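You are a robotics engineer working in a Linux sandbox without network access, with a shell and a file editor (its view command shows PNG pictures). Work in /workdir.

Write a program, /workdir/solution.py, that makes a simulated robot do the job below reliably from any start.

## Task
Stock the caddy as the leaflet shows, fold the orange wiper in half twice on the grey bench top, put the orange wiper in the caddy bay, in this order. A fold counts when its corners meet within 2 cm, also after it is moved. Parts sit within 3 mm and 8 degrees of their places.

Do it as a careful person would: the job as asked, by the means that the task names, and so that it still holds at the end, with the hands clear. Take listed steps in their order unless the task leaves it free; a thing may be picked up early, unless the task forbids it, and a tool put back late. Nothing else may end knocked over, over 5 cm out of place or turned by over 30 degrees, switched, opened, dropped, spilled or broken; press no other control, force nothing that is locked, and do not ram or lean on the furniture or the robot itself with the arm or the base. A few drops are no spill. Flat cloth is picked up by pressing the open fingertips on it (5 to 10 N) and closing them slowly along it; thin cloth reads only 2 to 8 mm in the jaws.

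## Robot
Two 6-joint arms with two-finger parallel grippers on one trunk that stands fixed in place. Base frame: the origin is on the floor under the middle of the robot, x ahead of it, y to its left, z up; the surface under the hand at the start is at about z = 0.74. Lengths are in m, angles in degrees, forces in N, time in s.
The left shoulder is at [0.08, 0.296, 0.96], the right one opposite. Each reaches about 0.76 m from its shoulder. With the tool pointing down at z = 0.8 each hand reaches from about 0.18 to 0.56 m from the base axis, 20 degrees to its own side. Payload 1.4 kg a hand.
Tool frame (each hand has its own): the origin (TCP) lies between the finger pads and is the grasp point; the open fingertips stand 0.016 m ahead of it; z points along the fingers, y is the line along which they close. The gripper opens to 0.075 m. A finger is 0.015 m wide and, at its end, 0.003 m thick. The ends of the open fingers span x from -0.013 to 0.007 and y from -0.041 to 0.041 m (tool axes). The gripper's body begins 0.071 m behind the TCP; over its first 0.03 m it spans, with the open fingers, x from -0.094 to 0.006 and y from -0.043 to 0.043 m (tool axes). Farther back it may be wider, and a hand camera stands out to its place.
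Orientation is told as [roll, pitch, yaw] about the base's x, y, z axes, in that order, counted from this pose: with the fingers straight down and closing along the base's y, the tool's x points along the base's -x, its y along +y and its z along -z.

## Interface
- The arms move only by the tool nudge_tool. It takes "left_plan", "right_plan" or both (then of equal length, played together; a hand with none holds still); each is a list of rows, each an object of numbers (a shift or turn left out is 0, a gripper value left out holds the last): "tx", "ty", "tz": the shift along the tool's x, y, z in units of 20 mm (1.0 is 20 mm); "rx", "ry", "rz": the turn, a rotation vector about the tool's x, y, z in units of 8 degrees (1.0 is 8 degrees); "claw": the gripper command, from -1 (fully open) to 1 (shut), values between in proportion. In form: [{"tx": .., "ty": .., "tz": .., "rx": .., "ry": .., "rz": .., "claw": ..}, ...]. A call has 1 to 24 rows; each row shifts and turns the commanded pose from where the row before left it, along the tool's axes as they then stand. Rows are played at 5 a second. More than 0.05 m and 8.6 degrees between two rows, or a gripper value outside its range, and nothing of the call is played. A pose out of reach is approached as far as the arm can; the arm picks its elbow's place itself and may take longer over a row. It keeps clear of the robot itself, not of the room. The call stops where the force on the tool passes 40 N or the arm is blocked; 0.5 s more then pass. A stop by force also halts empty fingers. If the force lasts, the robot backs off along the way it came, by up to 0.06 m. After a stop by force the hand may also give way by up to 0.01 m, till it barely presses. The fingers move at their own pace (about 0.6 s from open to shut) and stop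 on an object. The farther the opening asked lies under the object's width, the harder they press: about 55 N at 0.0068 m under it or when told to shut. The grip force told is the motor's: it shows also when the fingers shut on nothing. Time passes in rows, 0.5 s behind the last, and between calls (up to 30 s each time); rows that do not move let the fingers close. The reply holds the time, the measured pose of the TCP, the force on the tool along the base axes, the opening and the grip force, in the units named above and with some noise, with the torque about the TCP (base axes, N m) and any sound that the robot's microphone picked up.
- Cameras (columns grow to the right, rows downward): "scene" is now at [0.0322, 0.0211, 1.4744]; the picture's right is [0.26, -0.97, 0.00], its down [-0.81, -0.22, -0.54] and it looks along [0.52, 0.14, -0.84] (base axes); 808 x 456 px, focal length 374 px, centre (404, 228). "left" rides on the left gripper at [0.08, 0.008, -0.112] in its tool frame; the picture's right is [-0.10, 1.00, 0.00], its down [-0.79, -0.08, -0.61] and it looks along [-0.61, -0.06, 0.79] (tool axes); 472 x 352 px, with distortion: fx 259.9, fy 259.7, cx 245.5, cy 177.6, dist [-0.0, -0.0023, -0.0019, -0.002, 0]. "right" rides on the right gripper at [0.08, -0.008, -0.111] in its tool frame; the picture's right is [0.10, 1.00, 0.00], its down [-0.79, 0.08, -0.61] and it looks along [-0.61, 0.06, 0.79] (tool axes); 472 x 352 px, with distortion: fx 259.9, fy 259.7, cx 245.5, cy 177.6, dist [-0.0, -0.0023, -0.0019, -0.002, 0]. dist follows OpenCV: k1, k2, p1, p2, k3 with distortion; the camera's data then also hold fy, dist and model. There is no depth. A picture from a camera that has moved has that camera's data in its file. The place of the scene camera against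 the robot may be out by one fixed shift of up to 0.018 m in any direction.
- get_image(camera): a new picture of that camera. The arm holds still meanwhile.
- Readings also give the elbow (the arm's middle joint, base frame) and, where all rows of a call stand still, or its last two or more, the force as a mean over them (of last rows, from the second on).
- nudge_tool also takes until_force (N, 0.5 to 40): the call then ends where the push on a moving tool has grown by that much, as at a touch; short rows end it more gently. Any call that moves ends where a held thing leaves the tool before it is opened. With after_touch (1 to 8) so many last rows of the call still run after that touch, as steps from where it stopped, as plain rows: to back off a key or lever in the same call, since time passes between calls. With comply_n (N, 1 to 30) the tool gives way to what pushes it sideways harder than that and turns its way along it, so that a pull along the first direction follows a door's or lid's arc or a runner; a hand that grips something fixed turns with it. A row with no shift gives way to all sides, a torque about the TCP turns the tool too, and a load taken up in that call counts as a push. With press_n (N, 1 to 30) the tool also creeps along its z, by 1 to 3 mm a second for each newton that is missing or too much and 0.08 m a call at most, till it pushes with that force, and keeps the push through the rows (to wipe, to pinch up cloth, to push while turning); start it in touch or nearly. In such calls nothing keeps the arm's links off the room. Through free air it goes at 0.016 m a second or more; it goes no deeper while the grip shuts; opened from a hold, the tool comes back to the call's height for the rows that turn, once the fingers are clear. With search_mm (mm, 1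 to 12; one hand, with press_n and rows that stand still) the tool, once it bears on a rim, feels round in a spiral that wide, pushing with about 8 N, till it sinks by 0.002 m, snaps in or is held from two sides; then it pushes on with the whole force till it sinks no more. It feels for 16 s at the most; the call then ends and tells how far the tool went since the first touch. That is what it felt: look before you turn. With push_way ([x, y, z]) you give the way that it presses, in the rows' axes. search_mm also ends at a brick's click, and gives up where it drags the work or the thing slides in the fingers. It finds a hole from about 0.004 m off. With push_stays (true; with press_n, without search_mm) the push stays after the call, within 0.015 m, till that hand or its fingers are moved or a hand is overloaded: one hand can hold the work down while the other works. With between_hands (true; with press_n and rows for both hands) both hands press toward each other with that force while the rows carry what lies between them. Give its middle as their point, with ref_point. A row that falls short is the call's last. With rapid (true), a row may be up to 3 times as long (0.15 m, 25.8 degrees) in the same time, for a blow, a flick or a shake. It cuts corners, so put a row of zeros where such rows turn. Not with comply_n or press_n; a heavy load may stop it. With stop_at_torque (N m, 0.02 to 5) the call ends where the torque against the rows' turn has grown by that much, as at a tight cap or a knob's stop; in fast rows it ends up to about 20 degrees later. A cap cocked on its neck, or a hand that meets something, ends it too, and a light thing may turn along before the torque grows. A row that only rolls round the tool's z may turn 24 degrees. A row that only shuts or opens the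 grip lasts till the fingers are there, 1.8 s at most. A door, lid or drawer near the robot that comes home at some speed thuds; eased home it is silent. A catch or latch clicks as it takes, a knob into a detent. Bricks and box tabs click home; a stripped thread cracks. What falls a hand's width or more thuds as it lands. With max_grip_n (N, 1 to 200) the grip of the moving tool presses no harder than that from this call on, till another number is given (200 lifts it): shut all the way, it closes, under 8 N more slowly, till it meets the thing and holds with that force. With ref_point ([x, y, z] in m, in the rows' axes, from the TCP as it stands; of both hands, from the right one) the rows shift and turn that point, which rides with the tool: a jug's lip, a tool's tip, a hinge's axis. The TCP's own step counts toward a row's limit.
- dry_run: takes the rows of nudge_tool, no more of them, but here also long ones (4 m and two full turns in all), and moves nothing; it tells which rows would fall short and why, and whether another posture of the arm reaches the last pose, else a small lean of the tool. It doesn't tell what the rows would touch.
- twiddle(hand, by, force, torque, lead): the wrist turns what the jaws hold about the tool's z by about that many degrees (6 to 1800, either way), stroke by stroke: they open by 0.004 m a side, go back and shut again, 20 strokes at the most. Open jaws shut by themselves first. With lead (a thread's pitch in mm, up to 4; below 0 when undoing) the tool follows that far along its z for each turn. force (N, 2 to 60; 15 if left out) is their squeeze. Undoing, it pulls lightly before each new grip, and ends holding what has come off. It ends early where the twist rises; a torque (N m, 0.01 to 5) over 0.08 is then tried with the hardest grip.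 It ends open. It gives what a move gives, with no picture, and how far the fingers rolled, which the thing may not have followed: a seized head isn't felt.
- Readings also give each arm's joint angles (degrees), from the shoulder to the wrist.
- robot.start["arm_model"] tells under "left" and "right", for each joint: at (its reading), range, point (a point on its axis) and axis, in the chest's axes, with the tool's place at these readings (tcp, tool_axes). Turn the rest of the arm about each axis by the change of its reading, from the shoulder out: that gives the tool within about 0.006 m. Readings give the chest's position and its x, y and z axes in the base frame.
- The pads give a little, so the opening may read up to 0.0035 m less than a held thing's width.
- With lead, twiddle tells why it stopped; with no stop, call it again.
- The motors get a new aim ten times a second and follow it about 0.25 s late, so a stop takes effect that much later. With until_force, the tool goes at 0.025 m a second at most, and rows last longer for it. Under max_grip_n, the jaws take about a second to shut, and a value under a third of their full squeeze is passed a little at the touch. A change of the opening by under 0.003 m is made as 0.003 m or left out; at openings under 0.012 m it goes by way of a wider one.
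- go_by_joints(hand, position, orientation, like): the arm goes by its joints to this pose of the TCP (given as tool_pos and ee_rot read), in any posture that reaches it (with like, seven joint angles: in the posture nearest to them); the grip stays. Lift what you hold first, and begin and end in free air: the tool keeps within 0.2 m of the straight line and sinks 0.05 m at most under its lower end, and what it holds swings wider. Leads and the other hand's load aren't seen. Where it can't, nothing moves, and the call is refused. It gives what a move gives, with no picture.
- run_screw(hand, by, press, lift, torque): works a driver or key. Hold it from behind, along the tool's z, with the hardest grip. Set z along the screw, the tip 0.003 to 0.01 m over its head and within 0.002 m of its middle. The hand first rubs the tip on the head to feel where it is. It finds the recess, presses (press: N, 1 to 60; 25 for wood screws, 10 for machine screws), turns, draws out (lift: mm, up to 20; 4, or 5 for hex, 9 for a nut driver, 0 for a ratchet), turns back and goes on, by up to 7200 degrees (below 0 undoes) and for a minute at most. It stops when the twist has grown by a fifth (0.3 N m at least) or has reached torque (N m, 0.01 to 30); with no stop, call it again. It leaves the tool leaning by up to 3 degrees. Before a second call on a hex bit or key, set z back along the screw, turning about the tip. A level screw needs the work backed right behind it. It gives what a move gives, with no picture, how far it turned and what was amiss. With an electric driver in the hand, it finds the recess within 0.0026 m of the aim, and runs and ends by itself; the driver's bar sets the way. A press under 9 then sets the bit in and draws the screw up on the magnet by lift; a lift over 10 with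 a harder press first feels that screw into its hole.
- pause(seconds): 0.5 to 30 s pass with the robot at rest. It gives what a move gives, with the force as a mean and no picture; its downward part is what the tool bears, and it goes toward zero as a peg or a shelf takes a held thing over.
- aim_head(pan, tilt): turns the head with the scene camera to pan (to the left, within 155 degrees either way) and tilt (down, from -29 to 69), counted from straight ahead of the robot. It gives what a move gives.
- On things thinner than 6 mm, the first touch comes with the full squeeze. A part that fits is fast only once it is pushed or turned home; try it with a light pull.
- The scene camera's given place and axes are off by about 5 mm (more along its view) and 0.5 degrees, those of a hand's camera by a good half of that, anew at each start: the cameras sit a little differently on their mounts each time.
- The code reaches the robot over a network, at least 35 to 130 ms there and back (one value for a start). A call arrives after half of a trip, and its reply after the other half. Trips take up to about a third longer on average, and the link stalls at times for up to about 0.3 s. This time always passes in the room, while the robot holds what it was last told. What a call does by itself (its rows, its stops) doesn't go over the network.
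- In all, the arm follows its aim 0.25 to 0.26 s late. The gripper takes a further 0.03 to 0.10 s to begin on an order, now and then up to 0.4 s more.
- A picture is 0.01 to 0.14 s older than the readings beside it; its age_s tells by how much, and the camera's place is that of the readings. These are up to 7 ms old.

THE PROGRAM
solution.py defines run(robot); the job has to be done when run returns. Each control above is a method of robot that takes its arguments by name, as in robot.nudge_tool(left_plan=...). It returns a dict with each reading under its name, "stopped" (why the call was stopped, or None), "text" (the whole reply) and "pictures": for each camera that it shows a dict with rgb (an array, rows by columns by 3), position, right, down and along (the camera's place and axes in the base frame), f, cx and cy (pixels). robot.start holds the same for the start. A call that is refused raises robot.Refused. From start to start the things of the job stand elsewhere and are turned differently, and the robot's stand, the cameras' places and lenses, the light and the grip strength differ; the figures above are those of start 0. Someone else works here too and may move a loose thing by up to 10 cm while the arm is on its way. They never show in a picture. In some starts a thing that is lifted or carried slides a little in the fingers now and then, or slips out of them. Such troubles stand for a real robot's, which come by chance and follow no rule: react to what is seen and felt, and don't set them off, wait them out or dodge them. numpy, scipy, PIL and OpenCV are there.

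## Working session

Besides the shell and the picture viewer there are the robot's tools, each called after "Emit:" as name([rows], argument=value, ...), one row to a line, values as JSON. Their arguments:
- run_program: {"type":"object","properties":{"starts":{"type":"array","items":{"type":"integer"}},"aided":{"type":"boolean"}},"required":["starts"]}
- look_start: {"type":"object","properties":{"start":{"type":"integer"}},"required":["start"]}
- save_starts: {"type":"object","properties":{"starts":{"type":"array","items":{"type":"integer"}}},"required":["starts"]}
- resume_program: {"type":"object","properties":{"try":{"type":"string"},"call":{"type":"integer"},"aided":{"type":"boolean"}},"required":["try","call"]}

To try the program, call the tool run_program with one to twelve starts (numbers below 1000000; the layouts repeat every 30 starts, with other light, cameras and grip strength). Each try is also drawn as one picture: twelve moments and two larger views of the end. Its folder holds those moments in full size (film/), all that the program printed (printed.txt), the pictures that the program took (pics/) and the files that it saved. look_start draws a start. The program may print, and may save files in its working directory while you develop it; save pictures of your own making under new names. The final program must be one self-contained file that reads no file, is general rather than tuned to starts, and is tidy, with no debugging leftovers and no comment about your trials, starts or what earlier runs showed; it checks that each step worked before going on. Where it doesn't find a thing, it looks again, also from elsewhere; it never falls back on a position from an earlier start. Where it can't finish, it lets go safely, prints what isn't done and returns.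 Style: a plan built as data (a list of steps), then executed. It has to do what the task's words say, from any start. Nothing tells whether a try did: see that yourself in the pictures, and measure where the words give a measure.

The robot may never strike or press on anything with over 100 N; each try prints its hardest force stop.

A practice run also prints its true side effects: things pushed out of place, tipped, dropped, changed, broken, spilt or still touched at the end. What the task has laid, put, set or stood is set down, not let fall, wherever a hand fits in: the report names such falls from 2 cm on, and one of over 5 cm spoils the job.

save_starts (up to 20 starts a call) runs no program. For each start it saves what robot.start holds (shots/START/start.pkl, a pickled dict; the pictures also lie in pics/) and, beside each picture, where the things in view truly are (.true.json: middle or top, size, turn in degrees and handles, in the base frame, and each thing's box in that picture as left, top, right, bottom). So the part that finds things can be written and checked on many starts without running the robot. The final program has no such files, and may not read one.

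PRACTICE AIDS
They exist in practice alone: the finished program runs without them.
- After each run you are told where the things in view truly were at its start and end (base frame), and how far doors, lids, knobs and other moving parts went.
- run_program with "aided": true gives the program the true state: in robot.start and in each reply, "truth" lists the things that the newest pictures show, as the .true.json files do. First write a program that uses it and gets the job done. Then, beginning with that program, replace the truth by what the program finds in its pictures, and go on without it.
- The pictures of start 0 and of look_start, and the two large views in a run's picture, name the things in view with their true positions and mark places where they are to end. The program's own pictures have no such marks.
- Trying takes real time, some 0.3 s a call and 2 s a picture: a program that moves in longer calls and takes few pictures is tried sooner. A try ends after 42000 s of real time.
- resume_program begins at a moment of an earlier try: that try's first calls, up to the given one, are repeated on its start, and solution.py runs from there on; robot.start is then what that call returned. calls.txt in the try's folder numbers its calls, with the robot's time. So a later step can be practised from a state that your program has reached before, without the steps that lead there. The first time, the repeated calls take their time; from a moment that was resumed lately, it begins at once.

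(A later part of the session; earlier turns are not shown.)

View /workdir/view/v.png

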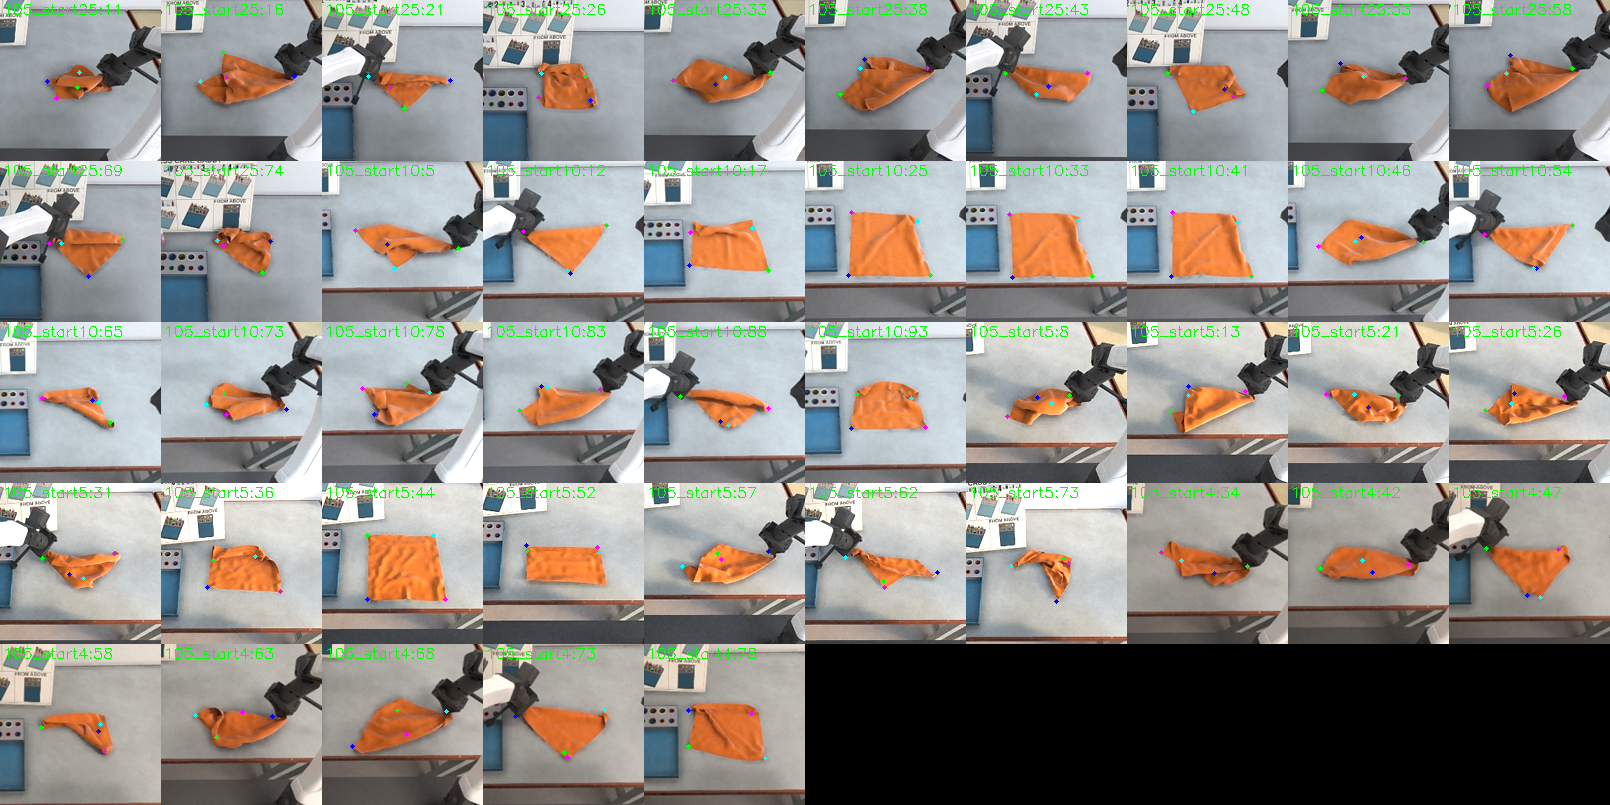

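```bash
cd /workdir/dev; for n in 15 22 5 6 7; do echo == $n; awk '/RESULT spread True/{f=1} f{print} /RESULT fold1/{if(f)exit}' ../runs/105_start$n/log.txt | grep -E "chosen|seen|touch|wiper (closed|hanging|placed|opened|# fold1)|strip err|misfit" | sed 's/^\[[0-9]*s //; s/np.float64//g; s/array//g; s/ t[0-9.]*\]//; s/sides.*//' | uniq | cut -c1-200;  grep -B8 -m1 "RESULT spread True" ../runs/105_start$n/log.txt | grep "wiper #" | cut -c1-170; done; python3 - <<'EOF'
import subprocess,glob,pickle,re
items=[]
for n in (15,22,5,6,7):
    R=f'105_start{n}'; log=open(f'../runs/{R}/log.txt').read()
    a=int(re.search(r' c(\d+) t[\d.]+\] RESULT spread True',log)[1]); b=int(re.search(r' c(\d+) t[\d.]+\] RESULT fold1',log)[1])
    ns=[int(f.split('/v')[-1][:3]) for f in sorted(glob.glob(f'../runs/{R}/v*.pkl')) if a<=pickle.load(open(f,'rb'))['calls']<=b]
    print(R,ns); items+=[f'{R}:{k}' for k in (ns[0],ns[5],ns[-1])]
subprocess.run(['python3','sc.py','x',','.join(items),'6','1.2','105'])
EOF
```

```text
== 15
c260 chosen 2.3 [(-88, 20, ([ 0.4171, -0.1011])), (-88, 0, ([ 0.4268, -0.3547]))]
c263 seen 70 []
c263 seen 71 [(([ 0.5697, -0.3753]), 89, ([0.096, 0.292]), (0.005))]
c263 seen 70 [(([ 0.563 , -0.0842]), 93, ([0.3  , 0.204]), (0.003))]
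c267 touch {'left': (([-1.4,  1. ,  0.1]), ([ 1.4, -0.2, 13. ])), 'right': (([-2.4, -0.4, -1.1]), ([0.3, 0.1, 8.2]))}
c272 wiper closed [[0.292, -0.079, 0.741], [0.295, -0.375, 0.741], [0.554, -0.368, 0.741], [0.527, -0.077, 0.742]] 0.86 0.762 
c275 wiper hanging [[0.496, -0.082, 0.769], [0.494, -0.368, 0.774], [0.494, -0.353, 0.776], [0.523, -0.071, 0.815]] 0.09 0.927 
c278 touch {'left': (([ 0. , -1. ,  0.9]), ([-1. ,  0.8,  3.8])), 'right': (([-8. ,  1.8, -0.5]), ([-0.8,  0.9,  5.5]))}
c278 wiper placed [[0.461, -0.079, 0.741], [0.447, -0.376, 0.741], [0.453, -0.366, 0.742], [0.442, -0.073, 0.749]] 0.48 0.76 
c281 wiper opened [[0.461, -0.079, 0.741], [0.447, -0.376, 0.741], [0.453, -0.365, 0.742], [0.443, -0.073, 0.748]] 0.48 0.761 
c284 wiper # fold1 [[0.461, -0.079, 0.741], [0.447, -0.376, 0.741], [0.453, -0.365, 0.742], [0.444, -0.073, 0.746]] 0.5 0.765 
c284 strip errors (along, out) [([0.461, -0.079], [-6.0, 17.0, -5.0]), ([0.447, -0.376], [-11.0, -6.0, -1.0])]
c284 misfit [0.1474 0.3021 0.1453 0.2936] 0.0025 -0.0124 0.0061
[1267s c260 t518.8] wiper # spread [[0.267, -0.092, 0.741], [0.281, -0.374, 0.741], [0.568, -0.373, 0.741], [0.557, -0.081, 0.742]] 0.96 0.753 sides [0.29  0.282 0.287 0.
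== 22
c221 chosen 2.6 [(-90, 20, ([ 0.4259, -0.0927])), (-90, 0, ([ 0.4262, -0.3451]))]
c224 seen 60 []
c224 seen 61 [(([ 0.5739, -0.3706]), 87, ([0.096, 0.18 ]), (0.0))]
c224 seen 60 [(([ 0.5689, -0.0855]), 100, ([0.296, 0.248]), (0.003))]
c228 touch {'left': (([-1.1,  1.8, -0.4]), ([-0.5, -0.8, 12. ])), 'right': (([-0.8, -1.2, -0.3]), ([ 0.1, -0.2,  9.5]))}
c233 wiper closed [[0.302, -0.381, 0.741], [0.559, -0.359, 0.755], [0.537, -0.07, 0.755], [0.286, -0.088, 0.747]] 0.89 0.755 
c236 wiper hanging [[0.513, -0.375, 0.781], [0.524, -0.363, 0.786], [0.525, -0.088, 0.802], [0.486, -0.092, 0.778]] 0.15 0.919 
c240 touch {'left': (([ 0.7, -1. , -0.3]), ([-0.2,  0.1,  2.4])), 'right': (([-1.1,  0.5, -0.6]), ([-0.7,  0.5,  5.5]))}
c240 wiper placed [[0.463, -0.379, 0.747], [0.461, -0.364, 0.758], [0.444, -0.074, 0.754], [0.456, -0.084, 0.741]] 0.49 0.758 
c243 wiper opened [[0.463, -0.379, 0.747], [0.462, -0.364, 0.756], [0.447, -0.079, 0.756], [0.456, -0.084, 0.741]] 0.49 0.756 
c246 wiper # fold1 [[0.463, -0.379, 0.747], [0.462, -0.364, 0.756], [0.447, -0.078, 0.755], [0.456, -0.084, 0.741]] 0.49 0.765 
c246 strip errors (along, out) [([0.463, -0.379], [15.0, -0.0, -9.0]), ([0.456, -0.084], [6.0, -9.0, -14.0])]
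c246 misfit [0.1492 0.3052 0.1403 0.2931] 0.0036 -0.0068 0.0136
[1011s c221 t429.7] wiper # spread [[0.283, -0.373, 0.741], [0.565, -0.367, 0.754], [0.561, -0.081, 0.757], [0.277, -0.089, 0.746]] 0.96 0.757 sides [0.284 0.282 0.286 0.
== 5
c169 chosen 2.8 [(-90, 5, ([ 0.4334, -0.024 ])), (90, 0, ([ 0.4335, -0.2958]))]
c172 seen 46 [(([ 0.5744, -0.2974]), 86, ([0.188, 0.296]), (0.004))]
c172 seen 45 [(([ 0.5758, -0.0084]), 94, ([0.3  , 0.176]), (0.001))]
c176 touch {'left': (([ 2.1,  0.1, -0.4]), ([ 0.3, -0.5, 10.3])), 'right': (([-0.9,  0.8, -1.5]), ([-0.7, -0.3,  4.9]))}
c180 wiper closed [[0.297, 0.002, 0.742], [0.56, -0.006, 0.741], [0.554, -0.3, 0.748], [0.294, -0.295, 0.743]] 0.89 0.759 
c183 wiper hanging [[0.484, 0.002, 0.757], [0.509, 0.001, 0.791], [0.513, -0.279, 0.796], [0.497, -0.283, 0.767]] 0.09 0.923 
c187 touch {'left': (([-1.6,  1.2,  1.1]), ([-0.7,  0.2,  3.2])), 'right': (([-5.1, -1.3, -0.5]), ([-0.1,  0.8,  2.7]))}
c187 wiper placed [[0.478, 0.007, 0.748], [0.453, 0.005, 0.746], [0.442, -0.287, 0.752], [0.467, -0.288, 0.741]] 0.52 0.757 
c190 wiper opened [[0.478, 0.006, 0.749], [0.455, 0.003, 0.747], [0.441, -0.287, 0.752], [0.467, -0.288, 0.741]] 0.53 0.755 
c193 wiper # fold1 [[0.478, 0.006, 0.749], [0.455, 0.003, 0.747], [0.441, -0.287, 0.752], [0.467, -0.288, 0.741]] 0.53 0.755 
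c193 strip errors (along, out) [([0.478, 0.006], [4.0, 23.0, 2.0]), ([0.467, -0.288], [0.0, 26.0, -11.0])]
c193 misfit [0.1591 0.2993 0.148  0.3026] 0.0033 -0.0052 0.0068
[773s c169 t331.5] wiper # spread [[0.283, -0.004, 0.743], [0.576, -0.006, 0.741], [0.57, -0.299, 0.747], [0.283, -0.29, 0.742]] 0.95 0.752 sides [0.286 0.293 0.293 0.287
== 6
c76 chosen 4.8 [(-83, 25, ([ 0.4997, -0.0422])), (-83, -5, ([ 0.5313, -0.2879]))]
c79 seen 21 []
c79 seen 22 [(([ 0.6716, -0.2886]), 88, ([0.108, 0.272]), (0.001))]
c79 seen 21 []
c83 touch {'left': (([-2.4,  1.5, -0.1]), ([0.2, 0. , 9.9])), 'right': (([-3.2, -0.7, -2.9]), ([-0.2,  0.6,  8.1]))}
c87 wiper closed [[0.407, -0.015, 0.748], [0.59, -0.029, 0.755], [0.615, -0.302, 0.747], [0.425, -0.298, 0.76]] 0.77 0.764 
c90 wiper hanging [[0.475, 0.023, 0.812], [0.518, -0.011, 0.745], [0.508, -0.291, 0.765], [0.479, -0.256, 0.799]] 0.12 0.918 
c93 touch {'left': (([-0.1, -1.8, -0.6]), ([-0.9,  1.4,  2.7])), 'right': (([-3.1,  0.7, -2. ]), ([0.4, 0.7, 1. ]))}
c93 wiper placed [[0.392, 0.024, 0.741], [0.495, -0.002, 0.755], [0.474, -0.293, 0.741], [0.424, -0.264, 0.741]] 0.56 0.759 
c96 wiper opened [[0.395, 0.025, 0.741], [0.496, -0.001, 0.75], [0.475, -0.293, 0.741], [0.42, -0.264, 0.741]] 0.57 0.757 
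c99 wiper # fold1 [[0.395, 0.025, 0.741], [0.496, -0.002, 0.751], [0.475, -0.293, 0.741], [0.42, -0.264, 0.741]] 0.57 0.763 
c99 strip errors (along, out) [([0.395, 0.025], [-28.0, 101.0, -10.0]), ([0.42, -0.264], [-29.0, 55.0, 0.0])]
c99 misfit [0.1563 0.2891 0.1767 0.3142] 0.0097 -0.0135 0.0307
[385s c76 t152.1] wiper # spread [[0.384, -0.027, 0.751], [0.607, -0.025, 0.749], [0.639, -0.293, 0.749], [0.413, -0.305, 0.76]] 0.87 0.76 sides [0.28  0.223 0.27  0.227]
== 7
c267 chosen 2.5 [(-93, 5, ([ 0.4296, -0.0235])), (87, 0, ([ 0.4143, -0.2935]))]
c270 seen 85 [(([ 0.5538, -0.3062]), 92, ([0.196, 0.192]), (0.001))]
c270 seen 84 [(([ 0.571 , -0.0198]), 108, ([0.204, 0.168]), (0.001))]
c274 touch {'left': (([-2.1,  0.5, -0.7]), ([ 1. , -1. , 10.3])), 'right': (([-0.4,  0.9, -1.2]), ([ 2. ,  0.2, 10.5]))}
c279 wiper closed [[0.301, 0.002, 0.742], [0.547, -0.02, 0.764], [0.526, -0.311, 0.741], [0.288, -0.285, 0.741]] 0.83 0.764 
c282 wiper hanging [[0.468, -0.002, 0.775], [0.525, -0.008, 0.795], [0.497, -0.292, 0.794], [0.488, -0.28, 0.781]] 0.12 0.921 
c285 touch {'left': (([-1.4,  0.3,  1.2]), ([-0.5,  0. ,  2. ])), 'right': (([-0.9, -1.9, -1. ]), ([0.7, 0.3, 6.3]))}
c285 wiper placed [[0.427, 0.003, 0.741], [0.453, -0.002, 0.763], [0.443, -0.296, 0.741], [0.445, -0.282, 0.741]] 0.47 0.763 
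c288 wiper opened [[0.428, 0.003, 0.741], [0.455, -0.002, 0.761], [0.447, -0.294, 0.741], [0.445, -0.281, 0.741]] 0.47 0.761 
c291 wiper # fold1 [[0.428, 0.003, 0.741], [0.455, -0.002, 0.761], [0.447, -0.294, 0.741], [0.445, -0.281, 0.741]] 0.48 0.764 
c291 strip errors (along, out) [([0.428, 0.003], [-5.0, 27.0, -20.0]), ([0.445, -0.281], [-13.0, 2.0, 0.0])]
c291 misfit [0.133  0.2937 0.1486 0.3036] 0.0039 -0.009 0.011
[1020s c267 t519.6] wiper # spread [[0.281, -0.007, 0.742], [0.565, -0.015, 0.762], [0.555, -0.308, 0.741], [0.28, -0.277, 0.741]] 0.91 0.762 sides [0.27  0.285 0.294 0.2
105_start15 [69, 70, 71, 72, 73, 74, 75, 76, 77]
105_start22 [59, 60, 61, 62, 63, 64, 65, 66, 67]
105_start5 [44, 45, 46, 47, 48, 49, 50, 51, 52]
105_start6 [20, 21, 22, 23, 24, 25, 26, 27, 28]
105_start7 [83, 84, 85, 86, 87, 88, 89, 90, 91]
```

View /workdir/view/v.png

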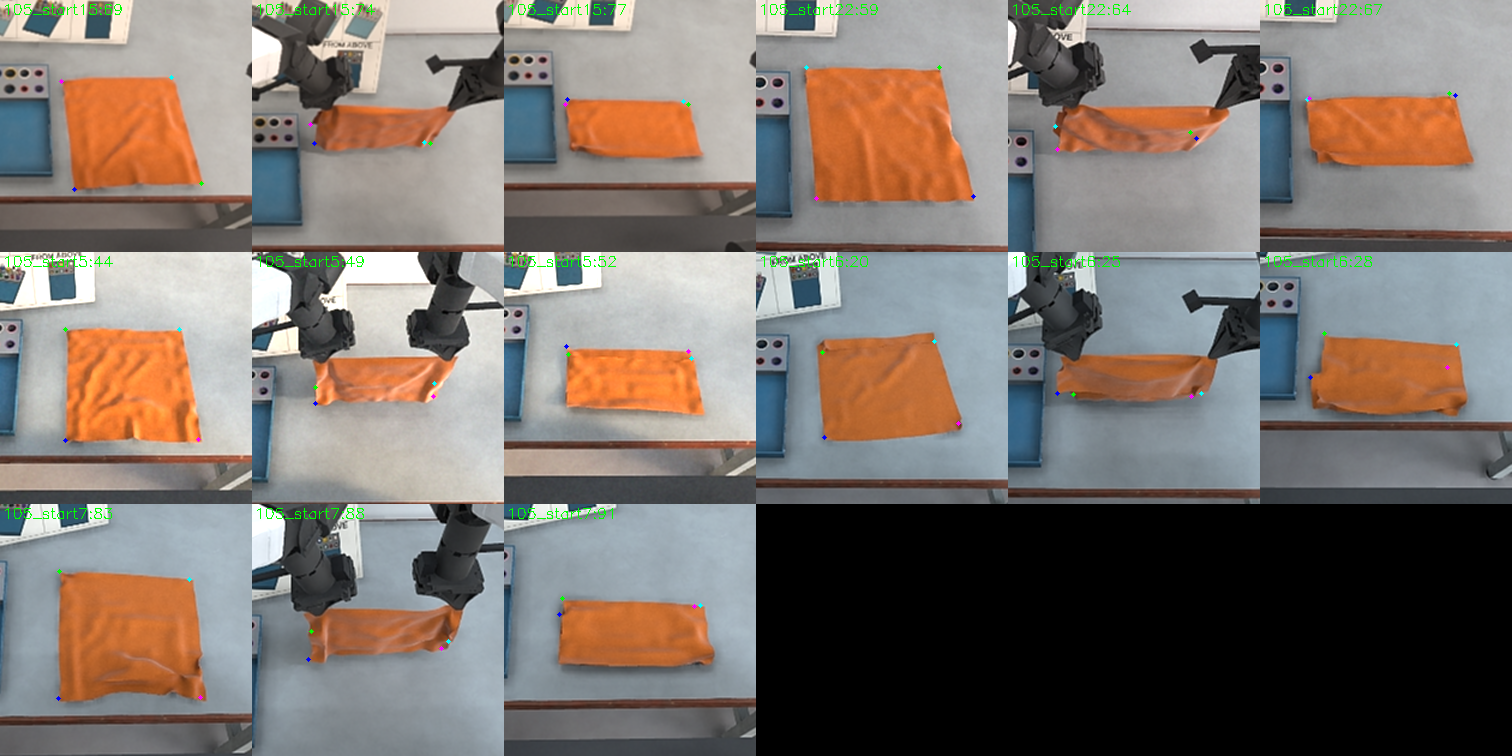

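```bash
cd /workdir/dev; python3 sc.py x $(python3 cyc.py 105_start0:drawn,triangle,spread 105_start1:drawn,triangle,spread 105_start2:drawn,triangle,spread 105_start3:drawn,triangle,spread 105_start15:drawn,triangle,spread 105_start7:drawn,triangle,spread) 11 0.65 110; for n in 0 1 2 3 15 7; do echo -n "$n: "; grep -E "# |TROUB|hem cost|closed \[0" ../runs/105_start$n/log.txt | grep -vE "wiper #|fold1 err" | sed -E 's/^\[[^]]*\] //; s/hem cost ([0-9.]*).*/hc\1/; s/closed \[(.*)\]/\1/; s/# drawn (0\...).*/D\1/; s/# triangle/TRI/; s/# spread/S/; s/0\.00//g' | tr '\n' ' '; echo; done
```

```text
0: # start 0.0146 hc9.4 22 D0.31 15 D0.34 43 4 25 TRI 22 S 0.0232 hc7.6 22 D0.35 25 TRI 2 S 0.0579 hc105.3 18 D0.38 18 TRI 45 25 S 0.0332 
1: # start 0.0165 hc9.5 38 32 23 D0.25 23 D0.32 2 D0.31 87 17 D0.29 35 41 55 D0.21 TROUBLE spread the wiper does not fall open S 0.0267 hc5.9 35 29 D0.24 2 D0.38 2 TRI 35 23 S 0.0691 
2: # start 0.0242 hc9.5 61 63 49 D0.28 16 D0.34 2 TRI 32 29 S 0.0282 hc15.3 25 D0.31 23 D0.33 TROUBLE spread the hands cannot take the wiper where it lies S 0.0487 hc4.6 23 D0.35 32 29 TRI 2 S 0.0513 
3: # start 0.0231 hc9.1 56 44 4 D0.26 16 D0.32 16 D0.34 28 TRI 24 S 0.0619 hc6.2 24, 24 S 0.072 hc4.6 24, 2 S 0.0757 hc6.0 24, 24 S 0.0706 hc8.6 24 D0.33 16 D0.32 12 D0.33 32 44 24 TRI 24 S 0.0558 
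15: # start 0.0199 hc9.1 29 D0.24 22 D0.35 2 TRI 33 42 31 S 0.0347 hc15.0 24 D0.22 24 D0.37 22 TRI 22 S 0.0721 hc2.1 hc102.1 2 D0.39 22 TRI 22 S 0.0729 hc2.0 2, 22 S 0.0845 22, 22 # fold1 0.0433 
7: # start 0.0209 hc9.6 88 23 D0.31 19 D0.33 21 D0.30 04 19 D0.33 23 TRI 21 S 0.0839 hc3.5 21, 21 S 0.0874 hc1.8 21, 21 S 0.0832 hc2.1 21, 21 S 0.0821 21, 19 # fold1 0.0421 
```

View /workdir/view/v.png

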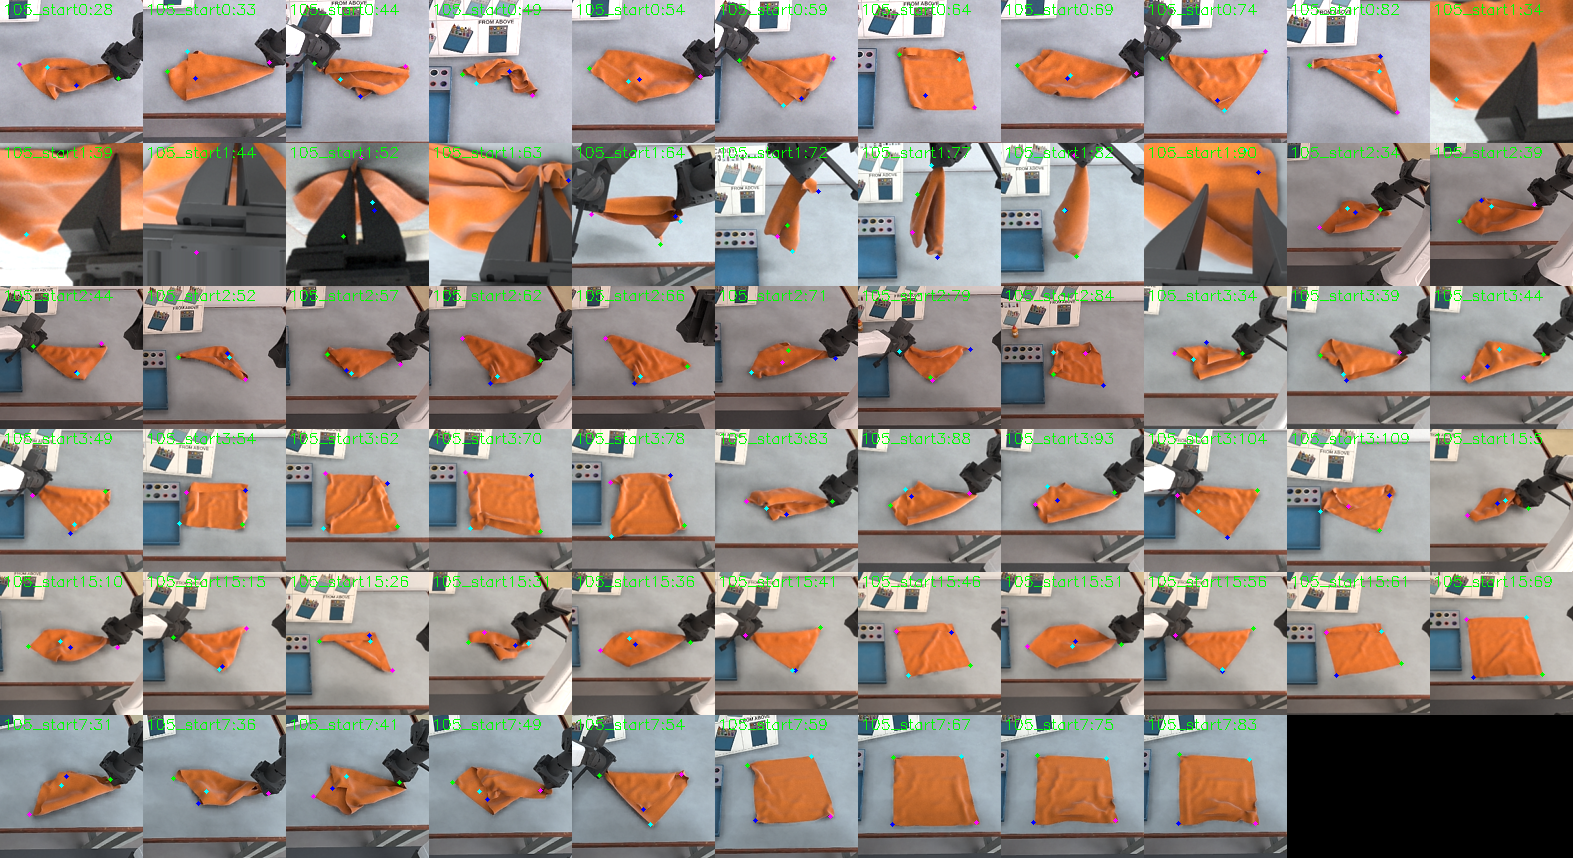

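```bash
cd /workdir/dev; cp src/66_folding.py old_66f.py; cp src/64_spreading.py old_64f.py; sed -i "s#glob.glob(f'../runs/{run}\*/v#glob.glob(f'../runs/{run}'+('' if '_' in run else '*')+f'/v#" sc.py; python3 - <<'EOF'
s=open('src/64_spreading.py').read()
s=s.replace('''PLEATED_SPAN = 0.196
''','').replace('''DIAGONAL = WIPER_SIDE * np.sqrt(2)
''','''DIAGONAL = WIPER_SIDE * np.sqrt(2)
# The way of fingertips that keep cloth taut while they lay it out, from hanging free to lying: the distance
# to go and the height, in lengths of the cloth, and the share that is left of an extra drag.
TAUT_WAY = np.array([(1.02, 1.1, 1), (0.815, 0.926, 0.6), (0.58, 0.785, 0.3), (0.34, 0.585, 0.15), (0.15, 0.36, 0.05), (0.04, 0.17, 0)])
''')
s=s.replace("def pleats_near(room, outline, tip, hem=None):","def pleats_near(room, outline, tip, hem=None, inset=0.011):").replace("np.maximum(0.011 - inside, 0)","np.maximum(inset - inside, 0)")
a=s.index('def draw_along'); b=s.index('def tip_cost')
s=s[:a]+'''def draw_along(rig, room, ends, axes, way, length, drag=0.0):
    """Lift held cloth of a length until it hangs free, and draw it out along a way to end points.

    The cloth stays as taut as its weight can hold, so that nothing is tucked under as it lands.
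    """
    stations = [(length * back + drag * left, length * up) for back, up, left in TAUT_WAY]
    tracks = {hand: [at_height(end - back * way, WIPER_Z + up) for back, up in stations if WIPER_Z + up > end[2]] + [end]
              for hand, end in ends.items()}
    carry_wiper(rig, room, {hand: track[0] for hand, track in tracks.items()}, axes)
    rig.look('scene'); W('hanging')  #dbg
    lead_wiper(rig, room, {hand: track[1:] for hand, track in tracks.items()}, axes)


def lay_away(rig, room, span):
    """Lay cloth that both hands hold by a hem out flat and let go of it, so that the opposite hem lies nearest."""
    end = working_corner(room) + [0.29, -0.02, 0.02]
    ends, axes = {"left": end, "right": end - span * level(90)}, {"left": tool_axes(-20, 35), "right": tool_axes(10, 25)}
    draw_along(rig, room, ends, axes, level(0), 0.265, min(end[0] - 0.505, 0.07))
    let_go(rig, room)


def unfold(rig, room, heading):
    """Open the cloth corner by corner: what trails behind when it is drawn out is one of its own corners."""
    start, length = working_corner(room) + 0.015 * UP, DIAGONAL - TIP_DEPTH
    for count in range(5):
        take_one_ply(rig, room, "right", heading, (gathers_near, pleats_near))
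        draw_along(rig, room, {"right": start + [0.12, -0.04 - length, 0]}, {"right": tool_axes(50, 10)}, level(-90), length - 0.03)
        offsets = Outline(rig.look("scene")).points - tips(rig)["right"]
        trailing = offsets[np.linalg.norm(offsets, axis=1).argmax()]
        heading = heading_of(trailing)
        dbg('# drawn', np.linalg.norm(trailing)); W('drawn')  #dbg
        if np.linalg.norm(trailing) > length - 0.055 - 0.015 * count:
            break
        let_go(rig, room)
    else:
        raise Trouble("the wiper does not fall open")
    take_one_ply(rig, room, "left", heading, (gathers_near, pleats_near))
    ends = {"left": start + [0.24, -0.02, 0], "right": start + [0.24, -0.015 - span_of(rig), 0]}
    draw_along(rig, room, ends, {"left": tool_axes(-50, 35), "right": tool_axes(50, 10)}, level(0), DIAGONAL / 2)
    let_go(rig, room, ["right"])
    rig.look('scene'); dbg('# triangle'); W('triangle')  #dbg
    take_one_ply(rig, room, "right", 180, [partial(pleats_near, inset=inset) for inset in (0.025, 0.04, 0.03)])
    lay_away(rig, room, min(span_of(rig) + 0.01, WIPER_SIDE - 0.04))


'''+s[b:]
a=s.index('def smooth('); b=s.index('def hem_to_smooth')
s=s[:a]+s[b:]
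s=s.replace("if cost > 7 or outline.area < 0.05:","if cost > 9 or outline.area < 0.043:")
s=s.replace("        smooth(rig, room, outline, *hem)\n","""        take_tips(rig, room, outline, dict(zip(SIDE, hem)), partial(pleats_near, hem=hem[1] - hem[0]))
        lay_away(rig, room, span_of(rig))
""")
s=s.replace("[0.12, -0.3, 0]}","[0.12, -0.3, 0.015]}")
open('src/64_spreading.py','w').write(s)

s=open('src/62_handling.py').read()
a=s.index('def set_down'); b=s.index('def lead_wiper')
s=s[:a]+s[b:]
open('src/62_handling.py','w').write(s)

s=open('src/66_folding.py').read()
a=s.index('FINGER_WIDTH'); b=s.index('# An edge of several')
s=s[:a]+s[b:]
s=s.replace("# An edge of several plies is gathered","# An edge is gathered")
a=s.index('def far_hem'); b=s.index('def lies_halved')
s=s[:a]+'''def smooth_hem(outline, heading, depth, within):
    """The hem that faces a heading, if it has its full length and the cloth lies smooth for a depth behind it."""
    for left, right in permutations(outline.corners, 2):
        hem = Hem({"left": left.point, "right": right.point})
        offsets = (outline.points - hem.middle) @ np.c_[hem.along, hem.inward]
        along, inward = offsets[offsets[:, 1] < depth].T
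        flaws = [abs(np.linalg.norm(left.point - right.point) - WIPER_SIDE), left.blunt, right.blunt,
                 np.abs(np.minimum(HALF_SIDE - np.abs(along), inward)).max()]
        if hem.inward @ level(heading) < -0.75 and max(flaws) < 0.1: dbg('hem', heading, np.round(flaws, 3), round(outline.area / WIPER_SIDE**2, 2))  #dbg
        if hem.inward @ level(heading) < -0.75 and max(flaws) < within:
            return hem


def near_hem(outline):
    return smooth_hem(outline, 180, 0.04, 0.016)


def lies_open(room, outline):
    return outline.area > 0.5 * WIPER_SIDE**2 and near_hem(outline) is not None


'''+s[b:]
a=s.index('def crease_behind'); b=s.index('def stow_wiper')
s=s[:a]+'''def gather_edge(rig, room, hem, points, plies, motions=()):
    """Take all plies at points of an edge: one fingertip pins them while the other sweeps along the bench."""
    opening = GATHER_DEPTH + 0.008
    pinches = {hand: [Pinch(at_height(point + (GATHER_DEPTH - opening / 2) * hem.inward, BENCH_Z + 0.0015), hem.inward, opening,
                            hem.inward * opening / 2, rise=plies * PLY - 0.0005, weight=4.0)] for hand, point in points.items()}
    holds = choose_holds(room, pinches, None if "left" in points else rig.arms["left"].balls, motions)
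    hover_over(rig, room, holds, 0.04)
    for hand, point in points.items():
        closer = Outline(rig.look(hand), point)
        along, inward = ((closer.points[closer.sure] - point) @ way for way in (hem.along, hem.inward))
        near = (np.abs(along) < 0.03) & (np.abs(inward) < 0.02)
        if near.sum() < 15:
            raise Trouble("the wiper is not where it was")
        dbg('edge off', np.median(inward[near]), near.sum())  #dbg
        holds[hand] = holds[hand].moved(pose_of(np.median(inward[near]) * hem.inward))
    return close_on(rig, holds)


def unroll(rig, hands, way):
    """Let go of a curled edge, so that it falls flat along a way."""
    [rig.look(hand) for hand in hands]; FE('down')  #dbg
    openings = line(0.003, 0.045, 6)
    rig.press({hand: [shifted(rig.arms[hand].pose, each / 2 * way) for each in openings] for hand in hands}, {},
              dict.fromkeys(hands, openings), rest=2)
    rig.shift(dict.fromkeys(hands, 0.05 * UP), step=0.012)


def fold_first(rig, room, outline, attempt):
    """Take the near hem, draw the cloth back until its far half lies smooth and in reach, and bring the hem over."""
    near = near_hem(outline)
    side = working_corner(room)[1]
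    motion = taking(near.corners["left"], -90 - heading_of(near.along), np.array([0.39, side, WIPER_Z]))
    points = {hand: corner + SIDE[hand] * CORNER_GAP * near.along for hand, corner in near.corners.items()}
    holds = gather_edge(rig, room, near, points, 1, [motion])
    grips = {hand: np.array([near.along, near.inward]) @ (hold.pinch.at(0) - near.corners[hand]) for hand, hold in holds.items()}
    axes = {hand: hold.moved(motion).axes for hand, hold in holds.items()}

    def stations(*places):
        return {hand: [np.array([x, hold.moved(motion).pinch.at(0)[1], WIPER_Z + up]) for x, up in places] for hand, hold in holds.items()}

    backs = {hand: track[0] for hand, track in stations((0.255, 0.09)).items()}
    for count in range(4):
        if count or outline.area < 0.85 * WIPER_SIDE**2:
            draw_along(rig, room, {hand: back - 0.0 * level(0) for hand, back in backs.items()}, axes, level(180), 0.26, 0.03 + 0.02 * count)
        else:
            lead_wiper(rig, room, {hand: line(tip + 0.03 * UP, backs[hand], 4) for hand, tip in tips(rig).items()}, axes)
        far = smooth_hem(Outline(rig.look("scene")), 0, 0.09, 0.011)
        dbg('# back', far and far.corners, tips(rig)); W('back')  #dbg
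        if far and far.middle[0] - tips(rig)["left"][0] > 0.21:
            break
    else:
        lay_away(rig, room, span_of(rig))
        raise Trouble("the wiper does not lie smooth")
    aims = {hand: far.corners[other(hand)] - along * far.along + (inward - 0.008) * far.inward for hand, (along, inward) in grips.items()}
    starts = tips(rig)
    lead_wiper(rig, room, {hand: [at_height(starts[hand] + share * (aim - starts[hand]), WIPER_Z + up) for share, up in FIRST_FLIP]
                           for hand, aim in aims.items()}, axes, step=0.02, rest=2)
    dbg('aims', aims, tips(rig))  #dbg
    unroll(rig, SIDE, -far.inward)


def fold_second(rig, room, outline, attempt):
    """Bring the doubled cloth's left end over onto its right one, low and with its edge curled up."""
    end, goal = Hem.toward(outline, 90), Hem.toward(outline, -90)
    hold = gather_edge(rig, room, end, {"right": end.corners["left"] + CORNER_GAP * end.along}, 2)["right"]
    start = hold.pinch.at(0)
    aim = at_height(goal.corners["right"] - CORNER_GAP * goal.along + (GATHER_DEPTH - 0.013) * goal.inward, start[2])
    lead_wiper(rig, room, {"right": [start + share * (aim - start) + up * UP for share, up in SECOND_FLIP]}, {"right": hold.axes}, step=0.02, rest=2)
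    unroll(rig, ["right"], -goal.inward)


'''+s[b:]
s=s.replace("hold = gather_edge(rig, room, end, end.corners[\"right\"] - CORNER_GAP * end.along, 4)","hold = gather_edge(rig, room, end, {\"right\": end.corners[\"right\"] - CORNER_GAP * end.along}, 4)[\"right\"]")
s=s.replace('''# The second fold's way: the share of the distance gone, and the height.
FLIP =''','''# The ways of the two folds: the share of the distance gone, and the height.
FIRST_FLIP = [(0.17, 0.085), (0.36, 0.07), (0.55, 0.056), (0.72, 0.047), (0.88, 0.034), (0.96, 0.022), (1, 0.008)]
SECOND_FLIP =''')
open('src/66_folding.py','w').write(s)
s=open('c49.py').read().replace('lies_flat','lies_open'); open('c49.py','w').write(s)
EOF
cat > c50t.py <<'EOF'
STEPS=[('spread',spread_wiper,lies_open),('fold1',fold_first,lies_halved),('fold2',fold_second,lies_quartered),('stow',stow_wiper,lies_in_bay)]
def cloth_loop(rig,room,index,steps):
    attempt=0; o=survey(rig,'start'); dbg('ready',index and STEPS[index-1][2](room,o))
    for _ in range(steps):
        name,do,check=STEPS[index]
        try:
            do(rig,room,o,attempt); park(rig,room)
        except Trouble as e:
            dbg('TROUBLE',name,e); let_go(rig,room)
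        attempt+=name=='spread'
        o=survey(rig,name)
        if name=='fold1': SE('')
        holding=next((k for k in range(index,-1,-1) if STEPS[k][2](room,o)),-1)
        dbg('RESULT',name,holding==index)
        if holding<index: return
        index=holding+1
        if index==4: return
def run(robot):
    rig,caddy=dev_setup(robot,park=False); room=dev_room(caddy); rig.look('scene'); room=dev_room(caddy)
    cloth_loop(rig,room,ARGS)
EOF
echo > empty.py; ./B.sh c50t.py '1,1' 25 empty.py; cat > chk.py <<'EOF'
from rooms import *
import glob,pickle,re
for n in (25,10,22,5,6,15,0,1,2,3,4,7):
    R=f'105_start{n}'; log=open(f'../runs/{R}/log.txt').read(); calls={int(m[1]) for m in re.finditer(r' c(\d+) t[\d.]+\] # spread 0',log)}
    for f in sorted(glob.glob(f'../runs/{R}/v*_scene.pkl')):
        if pickle.load(open(f,'rb'))['calls'] in calls:
            v=load_view(f); o=Outline(v); room=room_of(n,True)
            if o.area<0.043: continue
            _D.on=True; near=near_hem(o); res=None
            if near:
                motion = taking(near.corners["left"], -90 - heading_of(near.along), np.array([0.39, working_corner(room)[1], WIPER_Z]))
                points = {hand: corner + SIDE[hand] * CORNER_GAP * near.along for hand, corner in near.corners.items()}
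                opening=0.04; hem=near
                pinches = {hand: [Pinch(at_height(point + (GATHER_DEPTH - opening / 2) * hem.inward, BENCH_Z + 0.0015), hem.inward, opening, hem.inward * opening / 2, rise=0.0015, weight=4.0)] for hand, point in points.items()}
                h,c=best_holds(room,pinches,None,[motion]); c4=np.array(v.truth['orange wiper']['own_corners'])
                res=(np.round([near.corners[k][:2] for k in SIDE],3).tolist(),round(c),h and [(round(x.heading),x.lean) for x in h.values()],[np.round(1e3*(p-c4[np.linalg.norm(c4-p,axis=1).argmin()])[:2]).tolist() for p in near.corners.values()])
            print(n,f[-13:-10],v.calls,round(o.area,3),res)
EOF
sed -i 's/^from rooms import \*/from rooms import *\nfrom lib import _D/' chk.py; python3 chk.py; rm -f log.txt
```

```text
25 026 100 0.045 None
25 048 178 0.049 None
10 017 64 0.063 ([[0.433, -0.071], [0.412, -0.366]], 4, [(-94, 30), (-94, 0)], [[1.0, -4.0], [6.0, -6.0]])
10 025 91 0.078 ([[0.331, -0.09], [0.329, -0.386]], 3, [(-90, 20), (-90, 0)], [[-1.0, -3.0], [-0.0, -5.0]])
10 033 118 0.08 ([[0.324, -0.096], [0.329, -0.385]], 3, [(-89, 20), (-89, 0)], [[1.0, -4.0], [1.0, -5.0]])
10 041 145 0.078 ([[0.331, -0.094], [0.332, -0.387]], 3, [(-90, 20), (-90, 0)], [[-1.0, -4.0], [1.0, -7.0]])
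10 093 344 0.062 ([[0.456, -0.089], [0.459, -0.38]], 4, [(-89, 35), (-89, 0)], [[2.0, -0.0], [10.0, -5.0]])
22 051 194 0.07 ([[0.358, -0.078], [0.325, -0.363]], 4, [(-97, 20), (-97, -5)], [[-5.0, -0.0], [-8.0, -3.0]])
22 059 221 0.085 ([[0.273, -0.088], [0.278, -0.373]], 3, [(-89, 20), (-89, -5)], [[-4.0, 1.0], [-5.0, 0.0]])
5 036 142 0.06 ([[0.419, -0.006], [0.392, -0.296]], 3, [(-95, 15), (85, 10)], [[5.0, -0.0], [-3.0, -3.0]])
5 044 169 0.086 ([[0.281, -0.006], [0.277, -0.294]], 2, [(-91, 15), (89, 10)], [[-2.0, -2.0], [-6.0, -4.0]])
6 020 76 0.078 ([[0.384, -0.028], [0.41, -0.315]], 3, [(-85, 15), (95, 10)], [[-0.0, -1.0], [-3.0, -10.0]])
6 061 224 0.057 None
6 069 251 0.072 None
6 077 278 0.067 ([[0.334, -0.016], [0.307, -0.294]], 3, [(-96, 15), (84, 15)], [[-1.0, -4.0], [-3.0, -8.0]])
15 046 177 0.072 ([[0.325, -0.139], [0.377, -0.417]], 3, [(-79, 25), (-79, 0)], [[-3.0, -2.0], [0.0, -2.0]])
15 061 233 0.073 ([[0.331, -0.126], [0.388, -0.418]], 3, [(-79, 20), (-79, 0)], [[-2.0, 0.0], [0.0, -3.0]])
15 069 260 0.084 ([[0.266, -0.093], [0.278, -0.375]], 3, [(-88, 20), (-88, -5)], [[-1.0, -1.0], [-3.0, -1.0]])
0 064 207 0.058 None
1 090 310 0.069 ([[0.342, -0.089], [0.404, -0.374]], 3, [(-78, 15), (-78, -5)], [[-1.0, 4.0], [11.0, -7.0]])
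2 066 213 0.049 None
2 084 278 0.051 None
3 054 166 0.062 None
3 062 194 0.072 None
3 070 220 0.076 None
3 078 246 0.071 ([[0.288, -0.033], [0.333, -0.312]], 4, [(-81, 15), (-81, -5)], [[-13.0, -0.0], [-3.0, -3.0]])
3 109 365 0.056 None
4 078 266 0.065 None
7 059 187 0.084 None
7 067 214 0.087 ([[0.276, -0.01], [0.279, -0.311]], 3, [(-89, 15), (91, 10)], [[-3.0, -4.0], [-3.0, -11.0]])
7 075 242 0.083 ([[0.28, -0.004], [0.284, -0.296]], 3, [(-89, 15), (91, 10)], [[-6.0, -3.0], [-7.0, -9.0]])
7 083 267 0.082 None
```

Emit:
resume_program(try="063_start25", call=154, aided=true)

```text
start 25: the program ran to its end; ended at 284 s after 5 calls; force stops 0; side effects: none; picture: runs/106_start25/film.png
truly, at the start (base frame, m): oil bottle middle [0.507, 0.265, 0.784], turned -85.0 degrees; spirit bottle middle [0.41, 0.229, 0.778], turned -69.0 degrees; grease pot middle [0.462, 0.385, 0.764], turned 4.0 degrees; polish bottle middle [0.58, 0.252, 0.774], turned -128.0 degrees; swab tube middle [0.555, 0.142, 0.78], turned 46.0 degrees; brass brush middle [0.453, 0.217, 0.781], turned -90.0 degrees; go gauge middle [0.301, 0.254, 0.773], turned -85.0 degrees; loupe middle [0.197, 0.29, 0.761], turned 62.0 degrees; no-go gauge middle [0.254, 0.328, 0.773], turned -67.0 degrees; bristle brush middle [0.225, 0.215, 0.781], turned -93.0 degrees; orange wiper middle [0.373, -0.197, 0.763], its own corners [[0.375, -0.222, 0.741], [0.304, -0.263, 0.741], [0.411, -0.177, 0.748], [0.425, -0.092, 0.741]], 23% lying open; grey bench top top [0.498, -0.16, 0.74], turned -90.0 degrees; caddy bay top [0.298, 0.055, 0.744], turned -90.0 degrees; care caddy middle [0.348, 0.055, 0.752], turned -90.0 degrees; leaflet middle [0.707, -0.02, 0.873], turned -88.0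 degrees
truly, at the end (base frame, m): oil bottle middle [0.507, 0.265, 0.784], turned -85.0 degrees; spirit bottle middle [0.41, 0.229, 0.778], turned -69.0 degrees; grease pot middle [0.462, 0.385, 0.764], turned 4.0 degrees; polish bottle middle [0.58, 0.252, 0.774], turned -128.0 degrees; swab tube middle [0.555, 0.142, 0.78], turned 46.0 degrees; brass brush middle [0.453, 0.217, 0.781], turned -90.0 degrees; go gauge middle [0.301, 0.254, 0.773], turned -85.0 degrees; loupe middle [0.197, 0.29, 0.761], turned 62.0 degrees; no-go gauge middle [0.254, 0.328, 0.773], turned -67.0 degrees; bristle brush middle [0.225, 0.215, 0.781], turned -93.0 degrees; orange wiper middle [0.399, -0.232, 0.742], its own corners [[0.274, -0.385, 0.741], [0.548, -0.372, 0.741], [0.534, -0.081, 0.744], [0.257, -0.104, 0.741]], 97% lying open; grey bench top top [0.498, -0.16, 0.74], turned -90.0 degrees; caddy bay top [0.298, 0.055, 0.744], turned -90.0 degrees
```

```bash
cd /workdir/dev; cat > L.sh <<'EOF'
#!/bin/bash
# L.sh N regex : log lines of the last N runs
cd /workdir/runs; for R in $(ls | tail -$1); do echo == $R; grep -E "TROUB|Error|RESULT|$2" $R/log.txt | sed -E 's/np.float64//g; s/array//g; s/^\[[0-9]*s (c[0-9]*) t[0-9.]*\]/\1/; s/sides.*//; s/ +/ /g' | uniq | cut -c1-${C:-190}; tail -3 $R/printed.txt 2>/dev/null | grep -E "Error|line"; done; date
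EOF
chmod +x L.sh; ./L.sh 1 'chosen|edge off|closed|hem |back|aims|wiper down|strip err|track'; R=$(ls ../runs | tail -1); ls ../runs/$R | grep pkl | tr '\n' ' '; python3 full.py 5 0.65 $R:1,2,3,4,5,6,7,8,9
```

```text
== 106_start25
c2 hem 180 [0.002 0.005 0.001 0.01 ] 0.98
c2 TROUBLE fold1 the hands cannot take the wiper where it lies
c3 track left 4 0.0
c3 track right 4 0.0
c5 strip errors (along, out) [([0.274, -0.385], [-2.0, 274.0, 0.0]), ([0.257, -0.104], [8.0, 278.0, -3.0])]
c5 hem 180 [0.001 0.004 0.001 0.011] 0.98
c5 RESULT fold1 False
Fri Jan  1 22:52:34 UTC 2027
s000_cal.pkl v000_scene.pkl v001_scene.pkl v002_scene.pkl 
```

View /workdir/view/v.png

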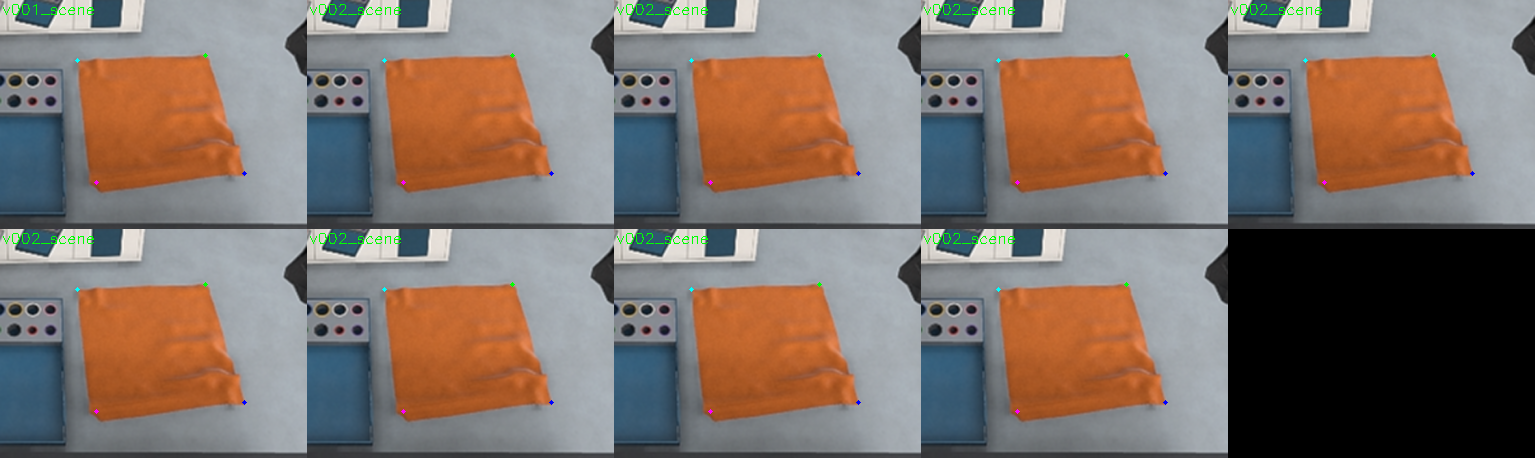

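```bash
cd /workdir/dev; python3 - <<'EOF'
s=open('src/66_folding.py').read()
s=s.replace('''def lies_open(room, outline):
    return outline.area > 0.5 * WIPER_SIDE**2 and near_hem(outline) is not None
''','''def edge_gathers(hem, hands, plies):
    """Pinches that take all plies near corners of an edge: one fingertip pins them, the other sweeps along the bench."""
    opening = GATHER_DEPTH + 0.008
    return {hand: Pinch(at_height(hem.beside(corner) + (GATHER_DEPTH - opening / 2) * hem.inward, BENCH_Z + 0.0015), hem.inward,
                        opening, hem.inward * opening / 2, rise=plies * PLY - 0.0005, weight=4.0) for hand, corner in hands.items()}


def squaring(room, hem):
    """The motion that takes the near hem to the middle of the first fold's way."""
    return taking(hem.corners["left"], -90 - heading_of(hem.along), np.array([0.39, working_corner(room)[1], WIPER_Z]))


def lies_open(room, outline):
    """Whether the cloth lies mostly open, with a smooth near hem that the hands can take."""
    hem = near_hem(outline)
    if hem is None or outline.area < 0.5 * WIPER_SIDE**2 or min(corner[0] for corner in hem.corners.values()) < room.front + 0.008:
        return False
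    pinches = edge_gathers(hem, dict(zip(SIDE, SIDE)), 1)
    return best_holds(room, {hand: [pinch] for hand, pinch in pinches.items()}, motions=[squaring(room, hem)])[1] < 40
''')
s=s.replace('''        return np.cross(UP, self.along)
''','''        return np.cross(UP, self.along)

    def beside(self, corner):
        """The point of the edge at which it is gathered near a corner."""
        return self.corners[corner] + SIDE[corner] * CORNER_GAP * self.along
''')
a=s.index('def gather_edge'); b=s.index('    hover_over(rig, room, holds, 0.04)')
s=s[:a]+'''def gather_edge(rig, room, hem, hands, plies, motions=()):
    """Gather an edge near the corners that hands tells, where a look from close by shows it."""
    pinches = {hand: [pinch] for hand, pinch in edge_gathers(hem, hands, plies).items()}
    holds = choose_holds(room, pinches, None if "left" in hands else rig.arms["left"].balls, motions)
'''+s[b:]
s=s.replace('''    for hand, point in points.items():
        closer''','''    for hand, point in zip(hands, map(hem.beside, hands.values())):
        closer''')
a=s.index('    side = working_corner(room)[1]'); b=s.index('    grips =')
s=s[:a]+'''    motion = squaring(room, near)
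    holds = gather_edge(rig, room, near, dict(zip(SIDE, SIDE)), 1, [motion])
'''+s[b:]
a=s.index('\n    def stations'); b=s.index('    for count in range(4)')
s=s[:a]+'''    backs = {hand: np.array([0.255, hold.moved(motion).pinch.at(0)[1], WIPER_Z + 0.09]) for hand, hold in holds.items()}
'''+s[b:]
s=s.replace("{hand: back - 0.0 * level(0) for hand, back in backs.items()}","{hand: back - 0.03 * level(0) for hand, back in backs.items()}")
s=s.replace("draw_along(rig, room, {hand: back - 0.03 * level(0) for hand, back in backs.items()}, axes, level(180), 0.26, 0.03 + 0.02 * count)","draw_along(rig, room, backs, axes, level(180), 0.26, 0.02 * count)")
s=s.replace('{"right": end.corners["left"] + CORNER_GAP * end.along}','{"right": "left"}').replace('{"right": end.corners["right"] - CORNER_GAP * end.along}','{"right": "right"}').replace('goal.corners["right"] - CORNER_GAP * goal.along +','goal.beside("right") +')
open('src/66_folding.py','w').write(s)
s=open('src/64_spreading.py').read()
s=s.replace("np.maximum(places[:, 0], room.front + 0.012)","np.maximum(places[:, 0], max(room.front + 0.012, 0.262))")
open('src/64_spreading.py','w').write(s)
EOF
./B.sh c50t.py '1,1' 10 empty.py
```

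```text
(no output)
```

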